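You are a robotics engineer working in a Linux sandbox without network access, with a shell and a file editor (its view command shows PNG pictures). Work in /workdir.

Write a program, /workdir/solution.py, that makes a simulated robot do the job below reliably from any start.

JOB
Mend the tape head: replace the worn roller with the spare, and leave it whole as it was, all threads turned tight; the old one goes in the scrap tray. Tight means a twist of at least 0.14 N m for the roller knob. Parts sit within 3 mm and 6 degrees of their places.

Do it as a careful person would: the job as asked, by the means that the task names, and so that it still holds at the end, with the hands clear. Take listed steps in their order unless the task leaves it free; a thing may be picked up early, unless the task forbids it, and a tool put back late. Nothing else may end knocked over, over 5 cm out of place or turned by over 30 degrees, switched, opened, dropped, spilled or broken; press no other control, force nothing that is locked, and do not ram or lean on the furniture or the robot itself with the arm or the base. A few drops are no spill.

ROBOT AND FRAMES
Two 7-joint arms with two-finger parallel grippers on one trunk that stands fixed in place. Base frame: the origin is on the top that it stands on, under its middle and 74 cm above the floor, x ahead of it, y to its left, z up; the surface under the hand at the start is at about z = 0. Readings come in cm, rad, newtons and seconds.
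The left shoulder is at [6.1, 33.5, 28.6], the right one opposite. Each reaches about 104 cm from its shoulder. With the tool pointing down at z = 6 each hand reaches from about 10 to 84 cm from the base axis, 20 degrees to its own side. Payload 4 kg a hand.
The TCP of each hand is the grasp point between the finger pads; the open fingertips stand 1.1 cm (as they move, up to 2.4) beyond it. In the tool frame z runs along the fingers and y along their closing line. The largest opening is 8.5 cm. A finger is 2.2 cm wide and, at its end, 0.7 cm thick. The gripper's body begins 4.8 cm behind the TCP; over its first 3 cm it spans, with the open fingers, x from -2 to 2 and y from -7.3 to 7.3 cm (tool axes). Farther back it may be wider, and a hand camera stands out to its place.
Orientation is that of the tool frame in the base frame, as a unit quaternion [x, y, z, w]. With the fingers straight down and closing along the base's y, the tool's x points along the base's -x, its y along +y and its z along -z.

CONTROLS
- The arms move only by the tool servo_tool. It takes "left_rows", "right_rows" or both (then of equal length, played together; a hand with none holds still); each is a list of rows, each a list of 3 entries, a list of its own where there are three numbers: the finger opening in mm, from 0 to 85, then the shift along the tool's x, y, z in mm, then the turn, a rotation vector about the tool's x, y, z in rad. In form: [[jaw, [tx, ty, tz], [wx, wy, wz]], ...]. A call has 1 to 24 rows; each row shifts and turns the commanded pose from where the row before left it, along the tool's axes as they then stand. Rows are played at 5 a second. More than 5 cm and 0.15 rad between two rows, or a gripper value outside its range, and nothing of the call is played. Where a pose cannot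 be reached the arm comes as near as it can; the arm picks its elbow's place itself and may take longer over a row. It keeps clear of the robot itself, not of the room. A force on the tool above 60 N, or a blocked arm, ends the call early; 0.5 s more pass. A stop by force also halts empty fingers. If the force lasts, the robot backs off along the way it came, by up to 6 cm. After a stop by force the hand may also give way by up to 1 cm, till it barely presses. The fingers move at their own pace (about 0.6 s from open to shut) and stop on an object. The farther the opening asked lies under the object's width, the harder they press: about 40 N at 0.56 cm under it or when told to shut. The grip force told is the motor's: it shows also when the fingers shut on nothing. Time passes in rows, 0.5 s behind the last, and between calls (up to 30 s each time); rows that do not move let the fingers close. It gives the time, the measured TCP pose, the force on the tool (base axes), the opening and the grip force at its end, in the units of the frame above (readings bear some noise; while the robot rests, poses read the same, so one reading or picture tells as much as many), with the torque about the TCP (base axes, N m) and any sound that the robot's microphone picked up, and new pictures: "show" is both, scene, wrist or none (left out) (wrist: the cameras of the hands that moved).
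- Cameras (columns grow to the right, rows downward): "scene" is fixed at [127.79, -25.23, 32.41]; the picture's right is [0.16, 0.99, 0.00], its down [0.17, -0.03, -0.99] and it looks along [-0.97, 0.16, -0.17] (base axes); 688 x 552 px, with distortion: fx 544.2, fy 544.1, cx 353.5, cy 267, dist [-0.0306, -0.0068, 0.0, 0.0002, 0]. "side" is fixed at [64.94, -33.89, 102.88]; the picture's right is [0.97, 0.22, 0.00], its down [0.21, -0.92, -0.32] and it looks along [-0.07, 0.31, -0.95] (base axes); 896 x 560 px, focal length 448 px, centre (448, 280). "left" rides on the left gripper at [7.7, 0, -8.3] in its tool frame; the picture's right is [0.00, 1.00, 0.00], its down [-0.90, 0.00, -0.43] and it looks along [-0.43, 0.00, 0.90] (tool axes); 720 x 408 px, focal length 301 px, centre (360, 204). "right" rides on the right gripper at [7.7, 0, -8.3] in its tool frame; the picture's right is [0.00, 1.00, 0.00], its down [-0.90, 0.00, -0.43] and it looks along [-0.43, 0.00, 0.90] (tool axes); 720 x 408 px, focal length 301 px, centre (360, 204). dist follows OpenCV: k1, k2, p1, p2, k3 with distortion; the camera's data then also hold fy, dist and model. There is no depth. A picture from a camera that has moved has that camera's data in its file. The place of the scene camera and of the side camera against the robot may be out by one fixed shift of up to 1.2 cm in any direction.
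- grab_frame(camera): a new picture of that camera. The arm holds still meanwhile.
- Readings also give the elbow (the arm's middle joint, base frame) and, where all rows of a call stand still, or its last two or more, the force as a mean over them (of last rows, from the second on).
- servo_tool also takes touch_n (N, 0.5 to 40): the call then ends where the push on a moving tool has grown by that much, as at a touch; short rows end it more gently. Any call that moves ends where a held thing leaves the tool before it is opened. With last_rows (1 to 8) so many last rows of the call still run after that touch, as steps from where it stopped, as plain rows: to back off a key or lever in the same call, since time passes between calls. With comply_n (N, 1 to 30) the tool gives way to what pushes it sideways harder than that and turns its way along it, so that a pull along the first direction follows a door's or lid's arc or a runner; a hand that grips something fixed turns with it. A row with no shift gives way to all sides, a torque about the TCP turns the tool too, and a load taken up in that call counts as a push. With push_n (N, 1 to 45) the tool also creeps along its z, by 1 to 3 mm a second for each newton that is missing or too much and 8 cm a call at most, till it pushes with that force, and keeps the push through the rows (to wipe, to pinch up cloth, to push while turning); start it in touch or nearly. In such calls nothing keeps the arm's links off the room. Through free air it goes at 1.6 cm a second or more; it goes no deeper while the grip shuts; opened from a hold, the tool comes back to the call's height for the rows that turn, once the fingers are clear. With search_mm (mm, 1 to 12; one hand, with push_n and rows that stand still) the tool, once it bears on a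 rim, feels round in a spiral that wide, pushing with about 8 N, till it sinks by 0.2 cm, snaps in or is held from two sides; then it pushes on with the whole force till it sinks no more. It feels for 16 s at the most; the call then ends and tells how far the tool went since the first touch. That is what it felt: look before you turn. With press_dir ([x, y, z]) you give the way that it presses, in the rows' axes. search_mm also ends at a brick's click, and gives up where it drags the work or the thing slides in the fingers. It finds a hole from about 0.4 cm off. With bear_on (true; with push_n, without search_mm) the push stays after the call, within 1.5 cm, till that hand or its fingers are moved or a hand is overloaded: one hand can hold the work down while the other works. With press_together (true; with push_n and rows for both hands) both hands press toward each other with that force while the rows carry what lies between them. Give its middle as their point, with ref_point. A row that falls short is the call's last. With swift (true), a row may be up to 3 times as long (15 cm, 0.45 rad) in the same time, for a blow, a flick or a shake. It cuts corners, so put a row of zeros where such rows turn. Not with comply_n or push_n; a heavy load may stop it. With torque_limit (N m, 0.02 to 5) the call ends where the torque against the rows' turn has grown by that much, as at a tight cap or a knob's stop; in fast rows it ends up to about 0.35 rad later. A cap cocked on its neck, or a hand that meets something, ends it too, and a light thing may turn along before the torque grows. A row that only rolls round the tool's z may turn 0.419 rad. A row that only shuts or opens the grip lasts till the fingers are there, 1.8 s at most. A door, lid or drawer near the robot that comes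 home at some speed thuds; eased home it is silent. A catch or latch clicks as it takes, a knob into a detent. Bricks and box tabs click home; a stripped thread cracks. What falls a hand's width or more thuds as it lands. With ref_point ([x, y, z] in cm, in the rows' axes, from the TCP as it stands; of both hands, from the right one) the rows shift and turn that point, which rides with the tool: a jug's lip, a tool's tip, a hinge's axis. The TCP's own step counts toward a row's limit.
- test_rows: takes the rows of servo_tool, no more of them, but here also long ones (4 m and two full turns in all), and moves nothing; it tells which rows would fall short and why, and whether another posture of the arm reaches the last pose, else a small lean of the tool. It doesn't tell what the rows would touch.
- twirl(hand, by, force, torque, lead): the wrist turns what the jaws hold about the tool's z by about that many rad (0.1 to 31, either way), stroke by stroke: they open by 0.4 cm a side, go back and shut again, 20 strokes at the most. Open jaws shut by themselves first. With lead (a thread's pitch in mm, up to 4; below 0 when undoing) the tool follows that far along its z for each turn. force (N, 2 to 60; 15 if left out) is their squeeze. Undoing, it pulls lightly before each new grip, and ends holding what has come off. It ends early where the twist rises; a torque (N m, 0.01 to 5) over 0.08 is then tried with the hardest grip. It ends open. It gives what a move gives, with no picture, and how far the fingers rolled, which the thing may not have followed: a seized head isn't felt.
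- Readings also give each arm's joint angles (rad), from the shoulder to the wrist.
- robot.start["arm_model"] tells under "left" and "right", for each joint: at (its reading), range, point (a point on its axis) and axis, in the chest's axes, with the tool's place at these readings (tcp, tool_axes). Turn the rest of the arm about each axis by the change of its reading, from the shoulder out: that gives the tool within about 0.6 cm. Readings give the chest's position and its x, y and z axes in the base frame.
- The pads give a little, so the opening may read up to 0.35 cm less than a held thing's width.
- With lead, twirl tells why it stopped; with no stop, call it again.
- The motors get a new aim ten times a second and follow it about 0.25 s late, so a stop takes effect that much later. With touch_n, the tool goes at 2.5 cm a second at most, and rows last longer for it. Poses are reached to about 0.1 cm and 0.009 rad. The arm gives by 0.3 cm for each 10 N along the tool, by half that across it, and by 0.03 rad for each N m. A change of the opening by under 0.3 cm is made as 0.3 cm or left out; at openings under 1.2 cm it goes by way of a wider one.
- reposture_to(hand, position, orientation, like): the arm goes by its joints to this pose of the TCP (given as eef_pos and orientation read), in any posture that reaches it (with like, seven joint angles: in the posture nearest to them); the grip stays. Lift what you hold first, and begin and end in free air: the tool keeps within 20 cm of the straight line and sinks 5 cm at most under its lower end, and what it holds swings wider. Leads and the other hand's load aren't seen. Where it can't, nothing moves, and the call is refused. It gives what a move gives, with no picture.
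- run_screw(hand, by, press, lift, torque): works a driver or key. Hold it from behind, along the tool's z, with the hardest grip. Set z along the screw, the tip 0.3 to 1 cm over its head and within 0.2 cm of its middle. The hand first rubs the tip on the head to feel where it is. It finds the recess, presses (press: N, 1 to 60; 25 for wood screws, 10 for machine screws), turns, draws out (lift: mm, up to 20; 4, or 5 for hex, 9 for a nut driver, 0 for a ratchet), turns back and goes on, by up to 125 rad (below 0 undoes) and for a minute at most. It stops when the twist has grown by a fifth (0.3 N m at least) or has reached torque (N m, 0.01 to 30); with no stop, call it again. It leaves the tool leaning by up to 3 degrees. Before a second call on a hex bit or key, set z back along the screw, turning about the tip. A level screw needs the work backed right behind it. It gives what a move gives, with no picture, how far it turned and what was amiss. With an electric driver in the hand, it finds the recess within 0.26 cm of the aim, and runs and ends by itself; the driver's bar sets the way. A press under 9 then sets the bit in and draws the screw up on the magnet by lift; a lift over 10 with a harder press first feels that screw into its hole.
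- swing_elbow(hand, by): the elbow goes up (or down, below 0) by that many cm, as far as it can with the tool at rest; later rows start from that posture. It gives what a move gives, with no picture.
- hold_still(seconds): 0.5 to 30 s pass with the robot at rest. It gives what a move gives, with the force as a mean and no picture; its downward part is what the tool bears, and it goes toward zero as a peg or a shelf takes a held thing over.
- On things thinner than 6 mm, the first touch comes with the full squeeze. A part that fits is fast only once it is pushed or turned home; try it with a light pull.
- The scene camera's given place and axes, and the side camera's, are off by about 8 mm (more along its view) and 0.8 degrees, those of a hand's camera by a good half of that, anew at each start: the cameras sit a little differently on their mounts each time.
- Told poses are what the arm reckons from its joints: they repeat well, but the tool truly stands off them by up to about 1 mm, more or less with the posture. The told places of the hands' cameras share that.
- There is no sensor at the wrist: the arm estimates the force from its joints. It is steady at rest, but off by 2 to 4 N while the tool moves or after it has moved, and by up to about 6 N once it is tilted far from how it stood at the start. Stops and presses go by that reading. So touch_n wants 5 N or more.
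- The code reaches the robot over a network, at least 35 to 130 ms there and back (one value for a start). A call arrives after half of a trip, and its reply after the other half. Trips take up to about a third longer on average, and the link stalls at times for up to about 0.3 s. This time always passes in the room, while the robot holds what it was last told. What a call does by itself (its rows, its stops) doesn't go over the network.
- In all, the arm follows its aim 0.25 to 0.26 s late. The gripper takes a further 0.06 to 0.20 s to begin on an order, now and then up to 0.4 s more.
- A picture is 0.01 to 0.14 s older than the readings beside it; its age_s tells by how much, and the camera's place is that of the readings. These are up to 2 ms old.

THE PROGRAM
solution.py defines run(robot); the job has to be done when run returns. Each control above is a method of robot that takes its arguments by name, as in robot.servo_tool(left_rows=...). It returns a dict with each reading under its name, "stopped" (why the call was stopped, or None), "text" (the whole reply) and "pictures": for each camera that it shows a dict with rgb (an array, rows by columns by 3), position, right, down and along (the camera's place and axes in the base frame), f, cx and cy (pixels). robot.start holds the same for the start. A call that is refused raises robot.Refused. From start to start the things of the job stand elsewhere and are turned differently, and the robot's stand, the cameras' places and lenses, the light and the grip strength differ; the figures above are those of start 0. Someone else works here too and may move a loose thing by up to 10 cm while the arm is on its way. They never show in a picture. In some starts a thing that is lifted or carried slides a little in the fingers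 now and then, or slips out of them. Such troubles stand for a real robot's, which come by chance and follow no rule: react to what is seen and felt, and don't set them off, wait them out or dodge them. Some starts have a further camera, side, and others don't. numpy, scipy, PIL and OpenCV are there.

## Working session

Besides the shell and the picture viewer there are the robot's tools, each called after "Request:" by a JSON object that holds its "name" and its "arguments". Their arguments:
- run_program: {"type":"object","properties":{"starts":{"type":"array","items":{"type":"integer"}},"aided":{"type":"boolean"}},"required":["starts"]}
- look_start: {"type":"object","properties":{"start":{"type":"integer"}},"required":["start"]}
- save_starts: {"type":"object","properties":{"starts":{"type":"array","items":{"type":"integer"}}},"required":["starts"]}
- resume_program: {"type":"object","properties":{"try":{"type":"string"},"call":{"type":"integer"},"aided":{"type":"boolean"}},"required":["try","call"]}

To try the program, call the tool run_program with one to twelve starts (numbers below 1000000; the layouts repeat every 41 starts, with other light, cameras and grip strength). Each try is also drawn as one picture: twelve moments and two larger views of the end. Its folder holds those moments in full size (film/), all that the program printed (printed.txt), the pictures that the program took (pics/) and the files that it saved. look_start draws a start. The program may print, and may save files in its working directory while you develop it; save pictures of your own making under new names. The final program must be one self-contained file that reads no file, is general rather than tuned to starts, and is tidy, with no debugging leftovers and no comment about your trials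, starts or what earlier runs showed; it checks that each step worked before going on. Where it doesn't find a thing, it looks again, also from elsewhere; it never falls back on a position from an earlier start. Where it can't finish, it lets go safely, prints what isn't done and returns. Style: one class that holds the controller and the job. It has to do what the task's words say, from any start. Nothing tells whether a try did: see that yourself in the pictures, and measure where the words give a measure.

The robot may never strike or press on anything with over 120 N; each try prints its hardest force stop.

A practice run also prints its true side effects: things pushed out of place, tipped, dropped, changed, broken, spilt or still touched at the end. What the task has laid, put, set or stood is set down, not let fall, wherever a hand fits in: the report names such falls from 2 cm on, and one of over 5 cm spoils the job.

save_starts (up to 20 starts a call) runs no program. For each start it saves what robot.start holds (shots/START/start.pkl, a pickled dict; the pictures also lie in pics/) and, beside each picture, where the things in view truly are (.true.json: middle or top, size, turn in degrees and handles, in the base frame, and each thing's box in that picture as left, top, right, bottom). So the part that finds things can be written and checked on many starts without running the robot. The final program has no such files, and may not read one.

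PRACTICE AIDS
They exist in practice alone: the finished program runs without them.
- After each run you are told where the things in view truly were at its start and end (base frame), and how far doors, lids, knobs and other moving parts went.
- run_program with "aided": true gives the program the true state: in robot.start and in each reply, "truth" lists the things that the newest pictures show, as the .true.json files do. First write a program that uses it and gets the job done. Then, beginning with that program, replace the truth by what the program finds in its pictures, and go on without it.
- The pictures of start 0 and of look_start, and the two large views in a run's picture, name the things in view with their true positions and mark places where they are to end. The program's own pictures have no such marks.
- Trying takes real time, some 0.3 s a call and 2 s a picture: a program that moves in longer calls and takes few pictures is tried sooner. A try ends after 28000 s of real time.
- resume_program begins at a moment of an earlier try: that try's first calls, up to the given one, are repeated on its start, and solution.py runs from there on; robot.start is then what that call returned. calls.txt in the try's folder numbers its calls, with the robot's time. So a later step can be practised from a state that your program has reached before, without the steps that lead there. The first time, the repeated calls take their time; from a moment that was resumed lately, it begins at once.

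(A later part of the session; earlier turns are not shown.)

```bash
cd /workdir && cat > tab.py <<'E'
import pickle, json, glob, sys
import numpy as np
for s in range(60):
    try: st=pickle.load(open(f'shots/{s}/start.pkl','rb'))
    except: continue
    th={}
    for f in glob.glob(f'shots/{s}/pics/*.true.json'):
        for t in json.load(open(f))['things']:
            if 'centre' in t: th[(t['name'],tuple(t['centre']))]=t
    print(s, list(st['pictures']), 'L',st['left_eef_pos'],'R',st['right_eef_pos'], st['chest position'], st['pictures']['scene']['position'])
    print('    ', '; '.join(f"{k[0]} {list(k[1])} {t['size']} y{t['yaw']:.0f}" for k,t in sorted(th.items())))
E
python3 tab.py
```

```text
0 ['scene', 'right', 'left', 'side'] L [53.93, 6.84, 28.36] R [46.39, -28.34, 32.25] [-0.01, 0.0, 28.59] [127.79 -25.23  32.41]
     roller knob [41.5, -9.0, 7.8] [2.9, 2.9, 1.7] y0; roller knob [58.5, -9.0, 7.8] [2.9, 2.9, 1.7] y0; scrap tray [19.8, 1.0, 1.5] [15.0, 11.0, 3.0] y29; spare [59.8, -21.2, 2.5] [4.0, 4.0, 5.0] y30; tape head leaflet [53.6, 25.3, 13.3] [42.0, 19.3, 26.5] y11; wiping roller [58.5, -9.0, 4.3] [3.2, 3.2, 5.0] y0; worn roller [41.5, -9.0, 4.3] [4.0, 4.0, 5.0] y0
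1 ['scene', 'right', 'left', 'side'] L [36.09, 10.58, 36.66] R [41.04, -20.82, 34.15] [0.01, 0.02, 28.58] [ 98.11 -75.37  51.07]
     roller knob [46.5, -9.0, 7.8] [2.9, 2.9, 1.7] y0; roller knob [63.5, -9.0, 7.8] [2.9, 2.9, 1.7] y0; scrap tray [25.5, 0.7, 1.5] [15.0, 11.0, 3.0] y29; spare [65.7, -19.8, 2.5] [4.0, 4.0, 5.0] y-148; tape head leaflet [60.4, 19.3, 13.3] [42.0, 19.3, 26.5] y-3; wiping roller [63.5, -9.0, 4.3] [3.2, 3.2, 5.0] y0; worn roller [46.5, -9.0, 4.3] [4.0, 4.0, 5.0] y0
2 ['scene', 'right', 'left', 'side'] L [44.47, 11.51, 29.15] R [37.15, -27.07, 35.93] [-0.0, 0.01, 28.59] [129.07 -34.7   40.63]
     roller knob [46.5, -14.0, 7.8] [2.9, 2.9, 1.7] y0; roller knob [63.5, -14.0, 7.8] [2.9, 2.9, 1.7] y0; scrap tray [22.2, -14.7, 1.5] [15.0, 11.0, 3.0] y-21; spare [73.3, -12.4, 2.5] [4.0, 4.0, 5.0] y-69; tape head leaflet [63.8, 21.8, 13.3] [42.0, 19.3, 26.5] y6; wiping roller [63.5, -14.0, 4.3] [3.2, 3.2, 5.0] y0; worn roller [46.5, -14.0, 4.3] [4.0, 4.0, 5.0] y0
3 ['scene', 'right', 'left', 'side'] L [53.77, 7.85, 29.49] R [45.79, -35.14, 28.68] [0.02, 0.02, 28.59] [117.32 -68.14  43.49]
     roller knob [56.5, -14.0, 7.8] [2.9, 2.9, 1.7] y0; roller knob [73.5, -14.0, 7.8] [2.9, 2.9, 1.7] y0; scrap tray [39.8, -4.2, 1.5] [15.0, 11.0, 3.0] y-17; spare [64.3, -16.1, 2.5] [4.0, 4.0, 5.0] y7; tape head leaflet [69.2, 22.7, 13.3] [42.0, 19.3, 26.5] y4; wiping roller [73.5, -14.0, 4.3] [3.2, 3.2, 5.0] y0; worn roller [56.5, -14.0, 4.3] [4.0, 4.0, 5.0] y0
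4 ['scene', 'right', 'left', 'side'] L [45.22, 8.23, 29.8] R [36.26, -28.29, 37.29] [0.01, 0.0, 28.59] [ 91.75 -80.35  38.03]
     roller knob [46.5, -14.0, 7.8] [2.9, 2.9, 1.7] y0; roller knob [63.5, -14.0, 7.8] [2.9, 2.9, 1.7] y0; scrap tray [27.6, -7.6, 1.5] [15.0, 11.0, 3.0] y9; spare [56.6, -23.1, 2.5] [4.0, 4.0, 5.0] y19; tape head leaflet [56.3, 14.9, 13.3] [42.0, 19.3, 26.5] y-11; wiping roller [63.5, -14.0, 4.3] [3.2, 3.2, 5.0] y0; worn roller [46.5, -14.0, 4.3] [4.0, 4.0, 5.0] y0
5 ['scene', 'right', 'left', 'side'] L [53.74, 7.98, 31.94] R [37.22, -27.0, 36.11] [0.0, 0.01, 28.59] [139.86 -19.8   44.95]
     roller knob [46.5, -14.0, 7.8] [2.9, 2.9, 1.7] y0; roller knob [63.5, -14.0, 7.8] [2.9, 2.9, 1.7] y0; scrap tray [28.2, -7.4, 1.5] [15.0, 11.0, 3.0] y-22; spare [88.7, -10.3, 2.5] [4.0, 4.0, 5.0] y98; tape head leaflet [54.6, 18.5, 13.3] [42.0, 19.3, 26.5] y15; wiping roller [63.5, -14.0, 4.3] [3.2, 3.2, 5.0] y0; worn roller [46.5, -14.0, 4.3] [4.0, 4.0, 5.0] y0
6 ['scene', 'right', 'left', 'side'] L [53.51, 9.54, 27.57] R [45.62, -29.53, 33.73] [-0.0, -0.01, 28.57] [150.59 -64.63  53.64]
     roller knob [46.5, -14.0, 7.8] [2.9, 2.9, 1.7] y0; roller knob [63.5, -14.0, 7.8] [2.9, 2.9, 1.7] y0; scrap tray [33.3, -16.2, 1.5] [15.0, 11.0, 3.0] y-1; spare [70.2, -2.1, 2.5] [4.0, 4.0, 5.0] y-71; tape head leaflet [59.2, 20.4, 13.3] [42.0, 19.3, 26.5] y5; wiping roller [63.5, -14.0, 4.3] [3.2, 3.2, 5.0] y0; worn roller [46.5, -14.0, 4.3] [4.0, 4.0, 5.0] y0
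7 ['scene', 'right', 'left', 'side'] L [44.0, 31.96, 31.7] R [45.05, -9.15, 28.59] [0.01, -0.01, 28.6] [101.86  75.9   41.97]
     roller knob [41.5, 9.0, 7.8] [2.9, 2.9, 1.7] y180; roller knob [58.5, 9.0, 7.8] [2.9, 2.9, 1.7] y180; spare [23.3, 12.8, 2.5] [4.0, 4.0, 5.0] y123; tape head leaflet [62.7, -20.9, 13.3] [42.0, 19.3, 26.5] y-167; wiping roller [41.5, 9.0, 4.3] [3.2, 3.2, 5.0] y180; worn roller [58.5, 9.0, 4.3] [4.0, 4.0, 5.0] y180
8 ['scene', 'right', 'left', 'side'] L [36.89, 7.43, 33.16] R [46.97, -27.41, 34.85] [-0.01, -0.0, 28.58] [103.44 -98.66  61.45]
     roller knob [51.5, -9.0, 7.8] [2.9, 2.9, 1.7] y0; roller knob [68.5, -9.0, 7.8] [2.9, 2.9, 1.7] y0; scrap tray [26.4, -1.6, 1.5] [15.0, 11.0, 3.0] y-8; spare [76.0, -6.5, 2.5] [4.0, 4.0, 5.0] y-90; tape head leaflet [57.1, 21.2, 13.3] [42.0, 19.3, 26.5] y-14; wiping roller [68.5, -9.0, 4.3] [3.2, 3.2, 5.0] y0; worn roller [51.5, -9.0, 4.3] [4.0, 4.0, 5.0] y0
9 ['scene', 'right', 'left', 'side'] L [45.48, 29.82, 36.18] R [42.95, -16.4, 30.64] [0.02, 0.01, 28.59] [119.57  43.43  42.41]
     roller knob [41.5, 9.0, 7.8] [2.9, 2.9, 1.7] y180; roller knob [58.5, 9.0, 7.8] [2.9, 2.9, 1.7] y180; spare [23.9, 1.2, 2.5] [4.0, 4.0, 5.0] y-19; tape head leaflet [63.0, -22.9, 13.3] [42.0, 19.3, 26.5] y-178; wiping roller [41.5, 9.0, 4.3] [3.2, 3.2, 5.0] y-180; worn roller [58.5, 9.0, 4.3] [4.0, 4.0, 5.0] y180
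10 ['scene', 'right', 'left', 'side'] L [45.56, 6.25, 37.93] R [41.92, -34.54, 28.98] [0.0, -0.0, 28.58] [114.95 -54.56  50.35]
     roller knob [51.5, -14.0, 7.8] [2.9, 2.9, 1.7] y0; roller knob [68.5, -14.0, 7.8] [2.9, 2.9, 1.7] y0; scrap tray [29.8, -15.9, 1.5] [15.0, 11.0, 3.0] y31; spare [79.8, -13.6, 2.5] [4.0, 4.0, 5.0] y-95; tape head leaflet [64.0, 14.4, 13.3] [42.0, 19.3, 26.5] y-4; wiping roller [68.5, -14.0, 4.3] [3.2, 3.2, 5.0] y0; worn roller [51.5, -14.0, 4.3] [4.0, 4.0, 5.0] y0
11 ['scene', 'right', 'left', 'side'] L [41.49, 19.69, 33.11] R [44.9, -10.1, 29.14] [0.01, 0.01, 28.59] [152.13  70.42  46.07]
     roller knob [41.5, 9.0, 7.8] [2.9, 2.9, 1.7] y180; roller knob [58.5, 9.0, 7.8] [2.9, 2.9, 1.7] y180; spare [22.9, 10.3, 2.5] [4.0, 4.0, 5.0] y12; tape head leaflet [61.6, -22.2, 13.3] [42.0, 19.3, 26.5] y-177; wiping roller [41.5, 9.0, 4.3] [3.2, 3.2, 5.0] y180; worn roller [58.5, 9.0, 4.3] [4.0, 4.0, 5.0] y180
12 ['scene', 'right', 'left', 'side'] L [44.77, 10.47, 32.33] R [49.45, -22.51, 27.66] [-0.01, 0.02, 28.6] [-13.86 -21.75  47.82]
     roller knob [51.5, -9.0, 7.8] [2.9, 2.9, 1.7] y0; roller knob [68.5, -9.0, 7.8] [2.9, 2.9, 1.7] y0; scrap tray [36.6, -3.1, 1.5] [15.0, 11.0, 3.0] y-36; spare [96.6, -4.4, 2.5] [4.0, 4.0, 5.0] y-31; tape head leaflet [58.9, 24.6, 13.3] [42.0, 19.3, 26.5] y-15; wiping roller [68.5, -9.0, 4.3] [3.2, 3.2, 5.0] y0; worn roller [51.5, -9.0, 4.3] [4.0, 4.0, 5.0] y0
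13 ['scene', 'right', 'left', 'side'] L [38.25, 25.6, 35.17] R [44.31, -12.05, 30.04] [-0.0, -0.01, 28.58] [11.94 62.48 37.63]
     roller knob [51.5, 9.0, 7.8] [2.9, 2.9, 1.7] y180; roller knob [68.5, 9.0, 7.8] [2.9, 2.9, 1.7] y180; spare [45.3, 8.9, 2.5] [4.0, 4.0, 5.0] y15; tape head leaflet [67.7, -27.2, 13.3] [42.0, 19.3, 26.5] y167; wiping roller [51.5, 9.0, 4.3] [3.2, 3.2, 5.0] y-180; worn roller [68.5, 9.0, 4.3] [4.0, 4.0, 5.0] y180
14 ['scene', 'right', 'left', 'side'] L [36.33, 9.74, 37.53] R [46.29, -28.56, 32.81] [-0.0, 0.01, 28.58] [103.83 -56.59  40.93]
     roller knob [51.5, -9.0, 7.8] [2.9, 2.9, 1.7] y0; roller knob [68.5, -9.0, 7.8] [2.9, 2.9, 1.7] y0; scrap tray [26.5, -6.1, 1.5] [15.0, 11.0, 3.0] y24; spare [68.6, 6.1, 2.5] [4.0, 4.0, 5.0] y-130; tape head leaflet [59.4, 25.5, 13.3] [42.0, 19.3, 26.5] y-12; wiping roller [68.5, -9.0, 4.3] [3.2, 3.2, 5.0] y0; worn roller [51.5, -9.0, 4.3] [4.0, 4.0, 5.0] y0
15 ['scene', 'right', 'left', 'side'] L [45.18, 8.49, 32.86] R [46.53, -28.21, 29.59] [0.02, -0.0, 28.58] [148.94 -73.78  51.3 ]
     roller knob [51.5, -14.0, 7.8] [2.9, 2.9, 1.7] y0; roller knob [68.5, -14.0, 7.8] [2.9, 2.9, 1.7] y0; scrap tray [27.4, -5.6, 1.5] [15.0, 11.0, 3.0] y1; spare [71.8, -21.2, 2.5] [4.0, 4.0, 5.0] y63; tape head leaflet [61.9, 15.6, 13.3] [42.0, 19.3, 26.5] y2; wiping roller [68.5, -14.0, 4.3] [3.2, 3.2, 5.0] y0; worn roller [51.5, -14.0, 4.3] [4.0, 4.0, 5.0] y0
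16 ['scene', 'right', 'left', 'side'] L [35.64, 12.06, 36.37] R [49.72, -22.12, 28.1] [-0.01, -0.01, 28.6] [131.26 -27.71  50.1 ]
     roller knob [51.5, -9.0, 7.8] [2.9, 2.9, 1.7] y0; roller knob [68.5, -9.0, 7.8] [2.9, 2.9, 1.7] y0; scrap tray [37.4, -7.8, 1.5] [15.0, 11.0, 3.0] y-17; spare [85.0, -1.7, 2.5] [4.0, 4.0, 5.0] y40; tape head leaflet [51.2, 18.8, 13.3] [42.0, 19.3, 26.5] y12; wiping roller [68.5, -9.0, 4.3] [3.2, 3.2, 5.0] y0; worn roller [51.5, -9.0, 4.3] [4.0, 4.0, 5.0] y0
17 ['scene', 'right', 'left', 'side'] L [36.98, 7.11, 36.24] R [45.59, -29.57, 31.41] [0.0, -0.01, 28.59] [132.81 -48.76  49.37]
     roller knob [56.5, -9.0, 7.8] [2.9, 2.9, 1.7] y0; roller knob [73.5, -9.0, 7.8] [2.9, 2.9, 1.7] y0; scrap tray [39.4, -7.5, 1.5] [15.0, 11.0, 3.0] y33; spare [65.1, -15.7, 2.5] [4.0, 4.0, 5.0] y166; wiping roller [73.5, -9.0, 4.3] [3.2, 3.2, 5.0] y0; worn roller [56.5, -9.0, 4.3] [4.0, 4.0, 5.0] y0
18 ['scene', 'right', 'left', 'side'] L [44.0, 13.31, 33.91] R [50.28, -20.6, 26.93] [-0.01, 0.01, 28.6] [-21.88 -29.01  33.06]
     roller knob [51.5, -9.0, 7.8] [2.9, 2.9, 1.7] y0; roller knob [68.5, -9.0, 7.8] [2.9, 2.9, 1.7] y0; scrap tray [32.5, 8.0, 1.5] [15.0, 11.0, 3.0] y-11; spare [84.7, -8.0, 2.5] [4.0, 4.0, 5.0] y-19; tape head leaflet [71.1, 18.0, 13.3] [42.0, 19.3, 26.5] y-8; wiping roller [68.5, -9.0, 4.3] [3.2, 3.2, 5.0] y0; worn roller [51.5, -9.0, 4.3] [4.0, 4.0, 5.0] y0
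19 ['scene', 'right', 'left', 'side'] L [38.64, 24.97, 34.83] R [45.24, -7.66, 36.4] [-0.01, 0.01, 28.57] [-51.89 -36.66  33.73]
     roller knob [21.0, -8.5, 7.8] [2.9, 2.9, 1.7] y-90; roller knob [21.0, 8.5, 7.8] [2.9, 2.9, 1.7] y-90; scrap tray [22.7, 26.4, 1.5] [15.0, 11.0, 3.0] y-92; spare [7.7, -11.0, 2.5] [4.0, 4.0, 5.0] y-47; tape head leaflet [50.6, -6.0, 13.3] [42.0, 19.3, 26.5] y-105; wiping roller [21.0, -8.5, 4.3] [3.2, 3.2, 5.0] y-90; worn roller [21.0, 8.5, 4.3] [4.0, 4.0, 5.0] y-90
20 ['scene', 'right', 'left', 'side'] L [47.05, 27.13, 34.23] R [42.15, -18.4, 34.04] [-0.01, 0.02, 28.59] [128.42  19.73  40.89]
     roller knob [42.8, 1.8, 7.8] [2.9, 2.9, 1.7] y45; roller knob [54.8, 13.8, 7.8] [2.9, 2.9, 1.7] y45; scrap tray [38.1, -10.8, 1.5] [15.0, 11.0, 3.0] y58; spare [53.2, -0.1, 2.5] [4.0, 4.0, 5.0] y133; tape head leaflet [34.5, 32.2, 13.3] [42.0, 19.3, 26.5] y45; wiping roller [54.8, 13.8, 4.3] [3.2, 3.2, 5.0] y45; worn roller [42.8, 1.8, 4.3] [4.0, 4.0, 5.0] y45
21 ['scene', 'right', 'left', 'side'] L [53.66, 8.69, 27.68] R [47.0, -27.27, 29.14] [-0.0, -0.0, 28.58] [ 118.94 -102.03   68.91]
     roller knob [51.5, -9.0, 7.8] [2.9, 2.9, 1.7] y0; roller knob [68.5, -9.0, 7.8] [2.9, 2.9, 1.7] y0; scrap tray [27.3, 5.1, 1.5] [15.0, 11.0, 3.0] y-3; spare [66.7, -25.7, 2.5] [4.0, 4.0, 5.0] y52; tape head leaflet [67.0, 26.8, 13.3] [42.0, 19.3, 26.5] y-13; wiping roller [68.5, -9.0, 4.3] [3.2, 3.2, 5.0] y0; worn roller [51.5, -9.0, 4.3] [4.0, 4.0, 5.0] y0
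22 ['scene', 'right', 'left', 'side'] L [44.47, 11.74, 27.2] R [46.33, -28.29, 27.98] [-0.0, 0.01, 28.58] [ 86.02 -75.13  48.56]
     roller knob [56.5, -9.0, 7.8] [2.9, 2.9, 1.7] y0; roller knob [73.5, -9.0, 7.8] [2.9, 2.9, 1.7] y0; scrap tray [34.6, -11.6, 1.5] [15.0, 11.0, 3.0] y39; spare [63.6, -14.3, 2.5] [4.0, 4.0, 5.0] y-116; tape head leaflet [56.7, 23.9, 13.3] [42.0, 19.3, 26.5] y-17; wiping roller [73.5, -9.0, 4.3] [3.2, 3.2, 5.0] y0; worn roller [56.5, -9.0, 4.3] [4.0, 4.0, 5.0] y0
23 ['scene', 'right', 'left', 'side'] L [42.73, 17.01, 31.22] R [47.17, -27.12, 30.48] [0.01, 0.01, 28.57] [117.88 -52.84  47.92]
     roller knob [46.5, -9.0, 7.8] [2.9, 2.9, 1.7] y0; roller knob [63.5, -9.0, 7.8] [2.9, 2.9, 1.7] y0; scrap tray [22.1, 6.4, 1.5] [15.0, 11.0, 3.0] y31; spare [84.8, -9.5, 2.5] [4.0, 4.0, 5.0] y48; tape head leaflet [62.5, 24.6, 13.3] [42.0, 19.3, 26.5] y-2; wiping roller [63.5, -9.0, 4.3] [3.2, 3.2, 5.0] y0; worn roller [46.5, -9.0, 4.3] [4.0, 4.0, 5.0] y0
24 ['scene', 'right', 'left', 'side'] L [48.86, 23.89, 28.44] R [44.34, -12.29, 31.18] [-0.01, 0.02, 28.58] [ 5.45 54.48 33.54]
     roller knob [51.5, 9.0, 7.8] [2.9, 2.9, 1.7] y180; roller knob [68.5, 9.0, 7.8] [2.9, 2.9, 1.7] y180; spare [45.4, 10.0, 2.5] [4.0, 4.0, 5.0] y-85; tape head leaflet [72.6, -22.8, 13.3] [42.0, 19.3, 26.5] y-175; wiping roller [51.5, 9.0, 4.3] [3.2, 3.2, 5.0] y180; worn roller [68.5, 9.0, 4.3] [4.0, 4.0, 5.0] y180
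25 ['scene', 'right', 'left', 'side'] L [49.08, 37.12, 32.94] R [45.22, -8.11, 35.98] [-0.01, -0.01, 28.55] [132.67  26.45  46.71]
     roller knob [41.5, 9.0, 7.8] [2.9, 2.9, 1.7] y180; roller knob [58.5, 9.0, 7.8] [2.9, 2.9, 1.7] y180; spare [56.5, 18.5, 2.5] [4.0, 4.0, 5.0] y127; tape head leaflet [58.0, -23.3, 13.3] [42.0, 19.3, 26.5] y172; wiping roller [41.5, 9.0, 4.3] [3.2, 3.2, 5.0] y180; worn roller [58.5, 9.0, 4.3] [4.0, 4.0, 5.0] y180
26 ['scene', 'right', 'left', 'side'] L [54.16, 4.41, 32.65] R [43.4, -32.82, 28.8] [0.01, 0.0, 28.57] [185.94 -77.81  85.52]
     roller knob [46.5, -14.0, 7.8] [2.9, 2.9, 1.7] y0; roller knob [63.5, -14.0, 7.8] [2.9, 2.9, 1.7] y0; scrap tray [23.6, -17.5, 1.5] [15.0, 11.0, 3.0] y-27; spare [74.4, -17.0, 2.5] [4.0, 4.0, 5.0] y-80; tape head leaflet [68.0, 17.8, 13.3] [42.0, 19.3, 26.5] y7; wiping roller [63.5, -14.0, 4.3] [3.2, 3.2, 5.0] y0; worn roller [46.5, -14.0, 4.3] [4.0, 4.0, 5.0] y0
27 ['scene', 'right', 'left', 'side'] L [53.7, 8.32, 33.43] R [36.48, -28.05, 35.5] [0.02, -0.01, 28.57] [ 96.09 -71.17  36.79]
     roller knob [51.5, -9.0, 7.8] [2.9, 2.9, 1.7] y0; roller knob [68.5, -9.0, 7.8] [2.9, 2.9, 1.7] y0; scrap tray [33.6, -10.8, 1.5] [15.0, 11.0, 3.0] y-14; spare [62.4, -13.5, 2.5] [4.0, 4.0, 5.0] y137; tape head leaflet [64.2, 19.7, 13.3] [42.0, 19.3, 26.5] y-18; wiping roller [68.5, -9.0, 4.3] [3.2, 3.2, 5.0] y0; worn roller [51.5, -9.0, 4.3] [4.0, 4.0, 5.0] y0
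28 ['scene', 'right', 'left', 'side'] L [43.55, 14.86, 28.13] R [46.6, -27.91, 34.29] [0.0, -0.0, 28.57] [161.28 -33.02  64.42]
     roller knob [51.5, -9.0, 7.8] [2.9, 2.9, 1.7] y0; roller knob [68.5, -9.0, 7.8] [2.9, 2.9, 1.7] y0; scrap tray [38.2, -7.7, 1.5] [15.0, 11.0, 3.0] y22; spare [80.8, -5.4, 2.5] [4.0, 4.0, 5.0] y99; tape head leaflet [60.9, 24.5, 13.3] [42.0, 19.3, 26.5] y16; wiping roller [68.5, -9.0, 4.3] [3.2, 3.2, 5.0] y0; worn roller [51.5, -9.0, 4.3] [4.0, 4.0, 5.0] y0
29 ['scene', 'right', 'left', 'side'] L [42.97, 16.31, 31.84] R [47.91, -25.64, 27.91] [-0.03, 0.01, 28.57] [156.66 -68.08  41.76]
     roller knob [51.5, -9.0, 7.8] [2.9, 2.9, 1.7] y0; roller knob [68.5, -9.0, 7.8] [2.9, 2.9, 1.7] y0; scrap tray [26.1, 0.1, 1.5] [15.0, 11.0, 3.0] y22; spare [74.1, -14.8, 2.5] [4.0, 4.0, 5.0] y-4; tape head leaflet [68.4, 24.7, 13.3] [42.0, 19.3, 26.5] y-1; wiping roller [68.5, -9.0, 4.3] [3.2, 3.2, 5.0] y0; worn roller [51.5, -9.0, 4.3] [4.0, 4.0, 5.0] y0
30 ['scene', 'right', 'left', 'side'] L [43.31, 15.24, 29.78] R [42.82, -16.71, 33.3] [0.0, -0.01, 28.6] [121.43 -35.97  43.85]
     roller knob [51.5, -9.0, 7.8] [2.9, 2.9, 1.7] y0; roller knob [68.5, -9.0, 7.8] [2.9, 2.9, 1.7] y0; scrap tray [27.4, 2.3, 1.5] [15.0, 11.0, 3.0] y35; spare [73.9, 6.0, 2.5] [4.0, 4.0, 5.0] y30; tape head leaflet [63.9, 28.4, 13.3] [42.0, 19.3, 26.5] y-9; wiping roller [68.5, -9.0, 4.3] [3.2, 3.2, 5.0] y0; worn roller [51.5, -9.0, 4.3] [4.0, 4.0, 5.0] y0
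31 ['scene', 'right', 'left', 'side'] L [43.11, 15.92, 28.91] R [41.65, -19.54, 32.81] [0.01, 0.01, 28.58] [117.81 -53.05  41.44]
     roller knob [51.5, -9.0, 7.8] [2.9, 2.9, 1.7] y0; roller knob [68.5, -9.0, 7.8] [2.9, 2.9, 1.7] y0; scrap tray [31.5, -3.1, 1.5] [15.0, 11.0, 3.0] y3; spare [78.7, -8.3, 2.5] [4.0, 4.0, 5.0] y115; tape head leaflet [53.8, 19.8, 13.3] [42.0, 19.3, 26.5] y9; wiping roller [68.5, -9.0, 4.3] [3.2, 3.2, 5.0] y0; worn roller [51.5, -9.0, 4.3] [4.0, 4.0, 5.0] y0
32 ['scene', 'right', 'left', 'side'] L [45.15, 8.69, 28.62] R [38.01, -25.84, 35.37] [0.01, -0.0, 28.58] [108.3  -63.84  30.99]
     roller knob [46.5, -9.0, 7.8] [2.9, 2.9, 1.7] y0; roller knob [63.5, -9.0, 7.8] [2.9, 2.9, 1.7] y0; scrap tray [33.5, -11.2, 1.5] [15.0, 11.0, 3.0] y33; spare [76.2, -5.8, 2.5] [4.0, 4.0, 5.0] y72; tape head leaflet [64.8, 20.8, 13.3] [42.0, 19.3, 26.5] y-15; wiping roller [63.5, -9.0, 4.3] [3.2, 3.2, 5.0] y0; worn roller [46.5, -9.0, 4.3] [4.0, 4.0, 5.0] y0
33 ['scene', 'right', 'left', 'side'] L [49.5, 35.24, 36.9] R [44.92, -9.64, 28.5] [-0.0, 0.0, 28.6] [14.55 94.29 36.2 ]
     roller knob [21.0, -8.5, 7.8] [2.9, 2.9, 1.7] y-90; roller knob [21.0, 8.5, 7.8] [2.9, 2.9, 1.7] y-90; scrap tray [27.5, 31.5, 1.5] [15.0, 11.0, 3.0] y-104; spare [9.1, -22.3, 2.5] [4.0, 4.0, 5.0] y-91; tape head leaflet [56.2, 11.1, 13.3] [42.0, 19.3, 26.5] y-106; wiping roller [21.0, -8.5, 4.3] [3.2, 3.2, 5.0] y-90; worn roller [21.0, 8.5, 4.3] [4.0, 4.0, 5.0] y-90
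34 ['scene', 'right', 'left', 'side'] L [36.2, 10.3, 35.49] R [46.43, -28.27, 35.94] [0.01, -0.01, 28.57] [132.09 -34.17  40.14]
     roller knob [51.5, -9.0, 7.8] [2.9, 2.9, 1.7] y0; roller knob [68.5, -9.0, 7.8] [2.9, 2.9, 1.7] y0; scrap tray [36.6, -6.2, 1.5] [15.0, 11.0, 3.0] y33; spare [86.4, -3.5, 2.5] [4.0, 4.0, 5.0] y115; tape head leaflet [60.5, 28.6, 13.3] [42.0, 19.3, 26.5] y8; wiping roller [68.5, -9.0, 4.3] [3.2, 3.2, 5.0] y0; worn roller [51.5, -9.0, 4.3] [4.0, 4.0, 5.0] y0
35 ['scene', 'right', 'left', 'side'] L [44.2, 31.67, 32.68] R [45.36, -7.77, 29.73] [-0.0, 0.02, 28.6] [113.91  68.45  41.34]
     roller knob [41.5, 9.0, 7.8] [2.9, 2.9, 1.7] y180; roller knob [58.5, 9.0, 7.8] [2.9, 2.9, 1.7] y180; spare [53.1, 15.8, 2.5] [4.0, 4.0, 5.0] y28; tape head leaflet [59.4, -24.3, 13.3] [42.0, 19.3, 26.5] y-162; wiping roller [41.5, 9.0, 4.3] [3.2, 3.2, 5.0] y180; worn roller [58.5, 9.0, 4.3] [4.0, 4.0, 5.0] y180
36 ['scene', 'right', 'left', 'side'] L [47.32, 26.84, 35.23] R [44.11, -12.99, 28.27] [0.01, 0.0, 28.57] [-48.41 -33.81  51.02]
     roller knob [21.0, -8.5, 7.8] [2.9, 2.9, 1.7] y-90; roller knob [21.0, 8.5, 7.8] [2.9, 2.9, 1.7] y-90; scrap tray [20.5, 27.6, 1.5] [15.0, 11.0, 3.0] y-86; spare [9.7, -15.8, 2.5] [4.0, 4.0, 5.0] y-144; tape head leaflet [53.9, 13.0, 13.3] [42.0, 19.3, 26.5] y-106; wiping roller [21.0, -8.5, 4.3] [3.2, 3.2, 5.0] y-90; worn roller [21.0, 8.5, 4.3] [4.0, 4.0, 5.0] y-90
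37 ['scene', 'right', 'left', 'side'] L [45.58, 6.18, 37.89] R [38.45, -25.38, 36.32] [-0.02, 0.01, 28.58] [135.87 -99.17  60.54]
     roller knob [51.5, -14.0, 7.8] [2.9, 2.9, 1.7] y0; roller knob [68.5, -14.0, 7.8] [2.9, 2.9, 1.7] y0; scrap tray [36.3, -2.2, 1.5] [15.0, 11.0, 3.0] y19; spare [55.5, -21.0, 2.5] [4.0, 4.0, 5.0] y-7; tape head leaflet [71.8, 21.4, 13.3] [42.0, 19.3, 26.5] y-2; wiping roller [68.5, -14.0, 4.3] [3.2, 3.2, 5.0] y0; worn roller [51.5, -14.0, 4.3] [4.0, 4.0, 5.0] y0
38 ['scene', 'right', 'left', 'side'] L [44.68, 10.7, 28.22] R [37.71, -26.22, 36.15] [-0.01, 0.01, 28.59] [ 99.4  -65.93  51.26]
     roller knob [51.5, -9.0, 7.8] [2.9, 2.9, 1.7] y0; roller knob [68.5, -9.0, 7.8] [2.9, 2.9, 1.7] y0; scrap tray [37.6, -0.2, 1.5] [15.0, 11.0, 3.0] y0; spare [63.2, -15.7, 2.5] [4.0, 4.0, 5.0] y-98; tape head leaflet [67.7, 27.2, 13.3] [42.0, 19.3, 26.5] y-17; wiping roller [68.5, -9.0, 4.3] [3.2, 3.2, 5.0] y0; worn roller [51.5, -9.0, 4.3] [4.0, 4.0, 5.0] y0
39 ['scene', 'right', 'left', 'side'] L [46.67, 27.84, 33.87] R [44.1, -13.12, 30.03] [-0.01, 0.01, 28.57] [ 18.12 -76.53  42.55]
     roller knob [21.0, -8.5, 7.8] [2.9, 2.9, 1.7] y-90; roller knob [21.0, 8.5, 7.8] [2.9, 2.9, 1.7] y-90; scrap tray [24.8, 22.6, 1.5] [15.0, 11.0, 3.0] y-74; spare [28.5, -17.8, 2.5] [4.0, 4.0, 5.0] y-128; tape head leaflet [55.7, -5.1, 13.3] [42.0, 19.3, 26.5] y-71; wiping roller [21.0, -8.5, 4.3] [3.2, 3.2, 5.0] y-90; worn roller [21.0, 8.5, 4.3] [4.0, 4.0, 5.0] y-90
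40 ['scene', 'right', 'left', 'side'] L [45.47, 36.31, 36.7] R [36.32, -9.73, 37.01] [0.0, 0.0, 28.6] [113.67  74.22  46.09]
     roller knob [41.5, 9.0, 7.8] [2.9, 2.9, 1.7] y180; roller knob [58.5, 9.0, 7.8] [2.9, 2.9, 1.7] y180; spare [43.3, 20.1, 2.5] [4.0, 4.0, 5.0] y-160; tape head leaflet [58.9, -19.7, 13.3] [42.0, 19.3, 26.5] y-174; wiping roller [41.5, 9.0, 4.3] [3.2, 3.2, 5.0] y180; worn roller [58.5, 9.0, 4.3] [4.0, 4.0, 5.0] y180
41 ['scene', 'right', 'left', 'side'] L [45.1, 9.18, 29.35] R [45.13, -30.34, 32.51] [-0.0, 0.01, 28.58] [113.08 -51.03  55.17]
     roller knob [41.5, -9.0, 7.8] [2.9, 2.9, 1.7] y0; roller knob [58.5, -9.0, 7.8] [2.9, 2.9, 1.7] y0; scrap tray [19.8, 1.0, 1.5] [15.0, 11.0, 3.0] y29; spare [59.8, -21.2, 2.5] [4.0, 4.0, 5.0] y30; tape head leaflet [53.6, 25.3, 13.3] [42.0, 19.3, 26.5] y11; wiping roller [58.5, -9.0, 4.3] [3.2, 3.2, 5.0] y0; worn roller [41.5, -9.0, 4.3] [4.0, 4.0, 5.0] y0
42 ['scene', 'right', 'left', 'side'] L [45.29, 8.25, 32.01] R [48.17, -25.26, 27.41] [0.0, -0.01, 28.59] [122.68 -34.78  50.15]
     roller knob [46.5, -9.0, 7.8] [2.9, 2.9, 1.7] y0; roller knob [63.5, -9.0, 7.8] [2.9, 2.9, 1.7] y0; scrap tray [25.5, 0.7, 1.5] [15.0, 11.0, 3.0] y29; spare [65.7, -19.8, 2.5] [4.0, 4.0, 5.0] y-148; tape head leaflet [60.4, 19.3, 13.3] [42.0, 19.3, 26.5] y-3; wiping roller [63.5, -9.0, 4.3] [3.2, 3.2, 5.0] y0; worn roller [46.5, -9.0, 4.3] [4.0, 4.0, 5.0] y0
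43 ['scene', 'right', 'left', 'side'] L [36.82, 7.74, 36.59] R [49.51, -42.79, 33.4] [0.01, -0.0, 28.56] [127.3  -42.3   44.32]
     roller knob [46.5, -14.0, 7.8] [2.9, 2.9, 1.7] y0; roller knob [63.5, -14.0, 7.8] [2.9, 2.9, 1.7] y0; scrap tray [22.2, -14.7, 1.5] [15.0, 11.0, 3.0] y-21; spare [73.3, -12.4, 2.5] [4.0, 4.0, 5.0] y-69; tape head leaflet [63.8, 21.8, 13.3] [42.0, 19.3, 26.5] y6; wiping roller [63.5, -14.0, 4.3] [3.2, 3.2, 5.0] y0; worn roller [46.5, -14.0, 4.3] [4.0, 4.0, 5.0] y0
44 ['scene', 'right', 'left', 'side'] L [44.74, 10.87, 27.92] R [47.63, -26.14, 27.68] [-0.0, 0.0, 28.58] [138.5  -33.04  33.85]
     roller knob [56.5, -14.0, 7.8] [2.9, 2.9, 1.7] y0; roller knob [73.5, -14.0, 7.8] [2.9, 2.9, 1.7] y0; scrap tray [39.8, -4.2, 1.5] [15.0, 11.0, 3.0] y-17; spare [64.3, -16.1, 2.5] [4.0, 4.0, 5.0] y7; tape head leaflet [69.2, 22.7, 13.3] [42.0, 19.3, 26.5] y4; wiping roller [73.5, -14.0, 4.3] [3.2, 3.2, 5.0] y0; worn roller [56.5, -14.0, 4.3] [4.0, 4.0, 5.0] y0
45 ['scene', 'right', 'left', 'side'] L [53.94, 6.73, 31.75] R [40.17, -36.68, 34.15] [-0.02, -0.01, 28.58] [146.39 -63.6   46.07]
     roller knob [46.5, -14.0, 7.8] [2.9, 2.9, 1.7] y0; roller knob [63.5, -14.0, 7.8] [2.9, 2.9, 1.7] y0; scrap tray [27.6, -7.6, 1.5] [15.0, 11.0, 3.0] y9; spare [56.6, -23.1, 2.5] [4.0, 4.0, 5.0] y19; tape head leaflet [56.3, 14.9, 13.3] [42.0, 19.3, 26.5] y-11; wiping roller [63.5, -14.0, 4.3] [3.2, 3.2, 5.0] y0; worn roller [46.5, -14.0, 4.3] [4.0, 4.0, 5.0] y0
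46 ['scene', 'right', 'left', 'side'] L [43.99, 13.32, 34.19] R [36.76, -27.61, 37.9] [0.01, -0.0, 28.57] [137.98 -26.21  48.63]
     roller knob [46.5, -14.0, 7.8] [2.9, 2.9, 1.7] y0; roller knob [63.5, -14.0, 7.8] [2.9, 2.9, 1.7] y0; scrap tray [28.2, -7.4, 1.5] [15.0, 11.0, 3.0] y-22; spare [88.7, -10.3, 2.5] [4.0, 4.0, 5.0] y98; tape head leaflet [54.6, 18.5, 13.3] [42.0, 19.3, 26.5] y15; wiping roller [63.5, -14.0, 4.3] [3.2, 3.2, 5.0] y0; worn roller [46.5, -14.0, 4.3] [4.0, 4.0, 5.0] y0
47 ['scene', 'right', 'left', 'side'] L [45.29, 7.99, 33.99] R [37.87, -26.09, 34.76] [0.0, -0.01, 28.58] [120.8  -46.2   47.47]
     roller knob [46.5, -14.0, 7.8] [2.9, 2.9, 1.7] y0; roller knob [63.5, -14.0, 7.8] [2.9, 2.9, 1.7] y0; scrap tray [33.3, -16.2, 1.5] [15.0, 11.0, 3.0] y-1; spare [70.2, -2.1, 2.5] [4.0, 4.0, 5.0] y-71; tape head leaflet [59.2, 20.4, 13.3] [42.0, 19.3, 26.5] y5; wiping roller [63.5, -14.0, 4.3] [3.2, 3.2, 5.0] y0; worn roller [46.5, -14.0, 4.3] [4.0, 4.0, 5.0] y0
48 ['scene', 'right', 'left', 'side'] L [37.74, 26.33, 37.73] R [44.69, -10.8, 31.16] [-0.01, -0.0, 28.58] [95.96 75.36 53.36]
     roller knob [41.5, 9.0, 7.8] [2.9, 2.9, 1.7] y180; roller knob [58.5, 9.0, 7.8] [2.9, 2.9, 1.7] y180; spare [23.3, 12.8, 2.5] [4.0, 4.0, 5.0] y123; tape head leaflet [62.7, -20.9, 13.3] [42.0, 19.3, 26.5] y-167; wiping roller [41.5, 9.0, 4.3] [3.2, 3.2, 5.0] y-180; worn roller [58.5, 9.0, 4.3] [4.0, 4.0, 5.0] y180
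49 ['scene', 'right', 'left', 'side'] L [35.77, 11.58, 36.99] R [40.35, -22.08, 30.64] [-0.01, 0.01, 28.58] [105.57 -60.66  32.88]
     roller knob [51.5, -9.0, 7.8] [2.9, 2.9, 1.7] y0; roller knob [68.5, -9.0, 7.8] [2.9, 2.9, 1.7] y0; scrap tray [26.4, -1.6, 1.5] [15.0, 11.0, 3.0] y-8; spare [76.0, -6.5, 2.5] [4.0, 4.0, 5.0] y-90; tape head leaflet [57.1, 21.2, 13.3] [42.0, 19.3, 26.5] y-14; wiping roller [68.5, -9.0, 4.3] [3.2, 3.2, 5.0] y0; worn roller [51.5, -9.0, 4.3] [4.0, 4.0, 5.0] y0
50 ['scene', 'right', 'left', 'side'] L [39.54, 23.56, 36.49] R [36.21, -10.0, 34.93] [-0.0, 0.01, 28.59] [120.5   49.33  33.98]
     roller knob [41.5, 9.0, 7.8] [2.9, 2.9, 1.7] y180; roller knob [58.5, 9.0, 7.8] [2.9, 2.9, 1.7] y180; spare [23.9, 1.2, 2.5] [4.0, 4.0, 5.0] y-19; tape head leaflet [63.0, -22.9, 13.3] [42.0, 19.3, 26.5] y-178; wiping roller [41.5, 9.0, 4.3] [3.2, 3.2, 5.0] y180; worn roller [58.5, 9.0, 4.3] [4.0, 4.0, 5.0] y180
51 ['scene', 'right', 'left', 'side'] L [45.66, 5.62, 37.45] R [53.0, -40.15, 28.78] [0.01, 0.01, 28.59] [125.77 -40.11  38.77]
     roller knob [51.5, -14.0, 7.8] [2.9, 2.9, 1.7] y0; roller knob [68.5, -14.0, 7.8] [2.9, 2.9, 1.7] y0; scrap tray [29.8, -15.9, 1.5] [15.0, 11.0, 3.0] y31; spare [79.8, -13.6, 2.5] [4.0, 4.0, 5.0] y-95; tape head leaflet [64.0, 14.4, 13.3] [42.0, 19.3, 26.5] y-4; wiping roller [68.5, -14.0, 4.3] [3.2, 3.2, 5.0] y0; worn roller [51.5, -14.0, 4.3] [4.0, 4.0, 5.0] y0
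52 ['scene', 'right', 'left', 'side'] L [39.23, 23.97, 33.73] R [42.93, -16.52, 30.0] [-0.0, -0.02, 28.58] [110.82  68.96  35.39]
     roller knob [41.5, 9.0, 7.8] [2.9, 2.9, 1.7] y180; roller knob [58.5, 9.0, 7.8] [2.9, 2.9, 1.7] y180; spare [22.9, 10.3, 2.5] [4.0, 4.0, 5.0] y12; tape head leaflet [61.6, -22.2, 13.3] [42.0, 19.3, 26.5] y-177; wiping roller [41.5, 9.0, 4.3] [3.2, 3.2, 5.0] y180; worn roller [58.5, 9.0, 4.3] [4.0, 4.0, 5.0] y180
53 ['scene', 'right', 'left', 'side'] L [36.67, 8.41, 32.8] R [48.96, -23.62, 29.28] [-0.0, -0.01, 28.58] [121.44 -64.58  38.52]
     roller knob [51.5, -9.0, 7.8] [2.9, 2.9, 1.7] y0; roller knob [68.5, -9.0, 7.8] [2.9, 2.9, 1.7] y0; scrap tray [36.6, -3.1, 1.5] [15.0, 11.0, 3.0] y-36; spare [96.6, -4.4, 2.5] [4.0, 4.0, 5.0] y-31; tape head leaflet [58.9, 24.6, 13.3] [42.0, 19.3, 26.5] y-15; wiping roller [68.5, -9.0, 4.3] [3.2, 3.2, 5.0] y0; worn roller [51.5, -9.0, 4.3] [4.0, 4.0, 5.0] y0
54 ['scene', 'right', 'left', 'side'] L [39.9, 22.84, 36.29] R [44.66, -10.79, 31.61] [-0.01, -0.01, 28.57] [-16.72  79.95  41.69]
     roller knob [51.5, 9.0, 7.8] [2.9, 2.9, 1.7] y180; roller knob [68.5, 9.0, 7.8] [2.9, 2.9, 1.7] y180; spare [45.3, 8.9, 2.5] [4.0, 4.0, 5.0] y15; tape head leaflet [67.7, -27.2, 13.3] [42.0, 19.3, 26.5] y167; wiping roller [51.5, 9.0, 4.3] [3.2, 3.2, 5.0] y-180; worn roller [68.5, 9.0, 4.3] [4.0, 4.0, 5.0] y180
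55 ['scene', 'right', 'left', 'side'] L [42.3, 17.98, 28.22] R [50.09, -21.08, 29.49] [0.01, -0.01, 28.58] [119.04 -90.37  47.08]
     roller knob [51.5, -9.0, 7.8] [2.9, 2.9, 1.7] y0; roller knob [68.5, -9.0, 7.8] [2.9, 2.9, 1.7] y0; scrap tray [26.5, -6.1, 1.5] [15.0, 11.0, 3.0] y24; spare [68.6, 6.1, 2.5] [4.0, 4.0, 5.0] y-130; tape head leaflet [59.4, 25.5, 13.3] [42.0, 19.3, 26.5] y-12; wiping roller [68.5, -9.0, 4.3] [3.2, 3.2, 5.0] y0; worn roller [51.5, -9.0, 4.3] [4.0, 4.0, 5.0] y0
56 ['scene', 'right', 'left', 'side'] L [45.82, 3.82, 37.88] R [44.82, -30.75, 32.34] [0.0, -0.01, 28.57] [112.53 -67.64  47.42]
     roller knob [51.5, -14.0, 7.8] [2.9, 2.9, 1.7] y0; roller knob [68.5, -14.0, 7.8] [2.9, 2.9, 1.7] y0; scrap tray [27.4, -5.6, 1.5] [15.0, 11.0, 3.0] y1; spare [71.8, -21.2, 2.5] [4.0, 4.0, 5.0] y63; tape head leaflet [61.9, 15.6, 13.3] [42.0, 19.3, 26.5] y2; wiping roller [68.5, -14.0, 4.3] [3.2, 3.2, 5.0] y0; worn roller [51.5, -14.0, 4.3] [4.0, 4.0, 5.0] y0
57 ['scene', 'right', 'left', 'side'] L [43.03, 16.29, 27.03] R [41.56, -19.79, 34.21] [0.01, -0.01, 28.58] [123.32 -44.24  50.58]
     roller knob [51.5, -9.0, 7.8] [2.9, 2.9, 1.7] y0; roller knob [68.5, -9.0, 7.8] [2.9, 2.9, 1.7] y0; scrap tray [37.4, -7.8, 1.5] [15.0, 11.0, 3.0] y-17; spare [85.0, -1.7, 2.5] [4.0, 4.0, 5.0] y40; tape head leaflet [51.2, 18.8, 13.3] [42.0, 19.3, 26.5] y12; wiping roller [68.5, -9.0, 4.3] [3.2, 3.2, 5.0] y0; worn roller [51.5, -9.0, 4.3] [4.0, 4.0, 5.0] y0
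58 ['scene', 'right', 'left', 'side'] L [43.18, 15.85, 30.64] R [46.76, -27.73, 32.93] [-0.01, 0.01, 28.59] [135.23 -41.19  51.86]
     roller knob [56.5, -9.0, 7.8] [2.9, 2.9, 1.7] y0; roller knob [73.5, -9.0, 7.8] [2.9, 2.9, 1.7] y0; scrap tray [39.4, -7.5, 1.5] [15.0, 11.0, 3.0] y33; spare [65.1, -15.7, 2.5] [4.0, 4.0, 5.0] y166; tape head leaflet [73.7, 26.9, 13.3] [42.0, 19.3, 26.5] y6; wiping roller [73.5, -9.0, 4.3] [3.2, 3.2, 5.0] y0; worn roller [56.5, -9.0, 4.3] [4.0, 4.0, 5.0] y0
59 ['scene', 'right', 'left', 'side'] L [36.61, 8.57, 37.35] R [46.64, -27.93, 32.86] [-0.0, 0.02, 28.59] [113.16 -64.26  38.01]
     roller knob [51.5, -9.0, 7.8] [2.9, 2.9, 1.7] y0; roller knob [68.5, -9.0, 7.8] [2.9, 2.9, 1.7] y0; scrap tray [32.5, 8.0, 1.5] [15.0, 11.0, 3.0] y-11; spare [84.7, -8.0, 2.5] [4.0, 4.0, 5.0] y-19; wiping roller [68.5, -9.0, 4.3] [3.2, 3.2, 5.0] y0; worn roller [51.5, -9.0, 4.3] [4.0, 4.0, 5.0] y0
```

```bash
cd /workdir && cat > mont.py <<'E'
import pickle, sys, cv2, numpy as np
def load(s): return pickle.load(open(f'shots/{s}/start.pkl','rb'))
def mont(starts, cam, out, cols=3, w=600):
    ims=[]
    for s in starts:
        im=load(s)['pictures'][cam]['rgb'][:,:,::-1].copy()
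        h=int(im.shape[0]*w/im.shape[1]); im=cv2.resize(im,(w,h),interpolation=cv2.INTER_AREA)
        cv2.putText(im,str(s),(5,25),0,0.9,(0,0,255),2); ims.append(im)
    H=max(i.shape[0] for i in ims)
    ims=[np.pad(i,((0,H-i.shape[0]),(0,0),(0,0))) for i in ims]
    while len(ims)%cols: ims.append(np.zeros_like(ims[0]))
    cv2.imwrite(out,np.vstack([np.hstack(ims[i:i+cols]) for i in range(0,len(ims),cols)]))
if __name__=='__main__':
    mont([int(a) for a in sys.argv[3:]],sys.argv[1],sys.argv[2])
E
mkdir -p v; python3 mont.py side v/a.png 1 3 7 12 13 19 20 33 39; python3 mont.py scene v/b.png 1 3 7 12 13 19 20 33 39
```

```text
(no output)
```

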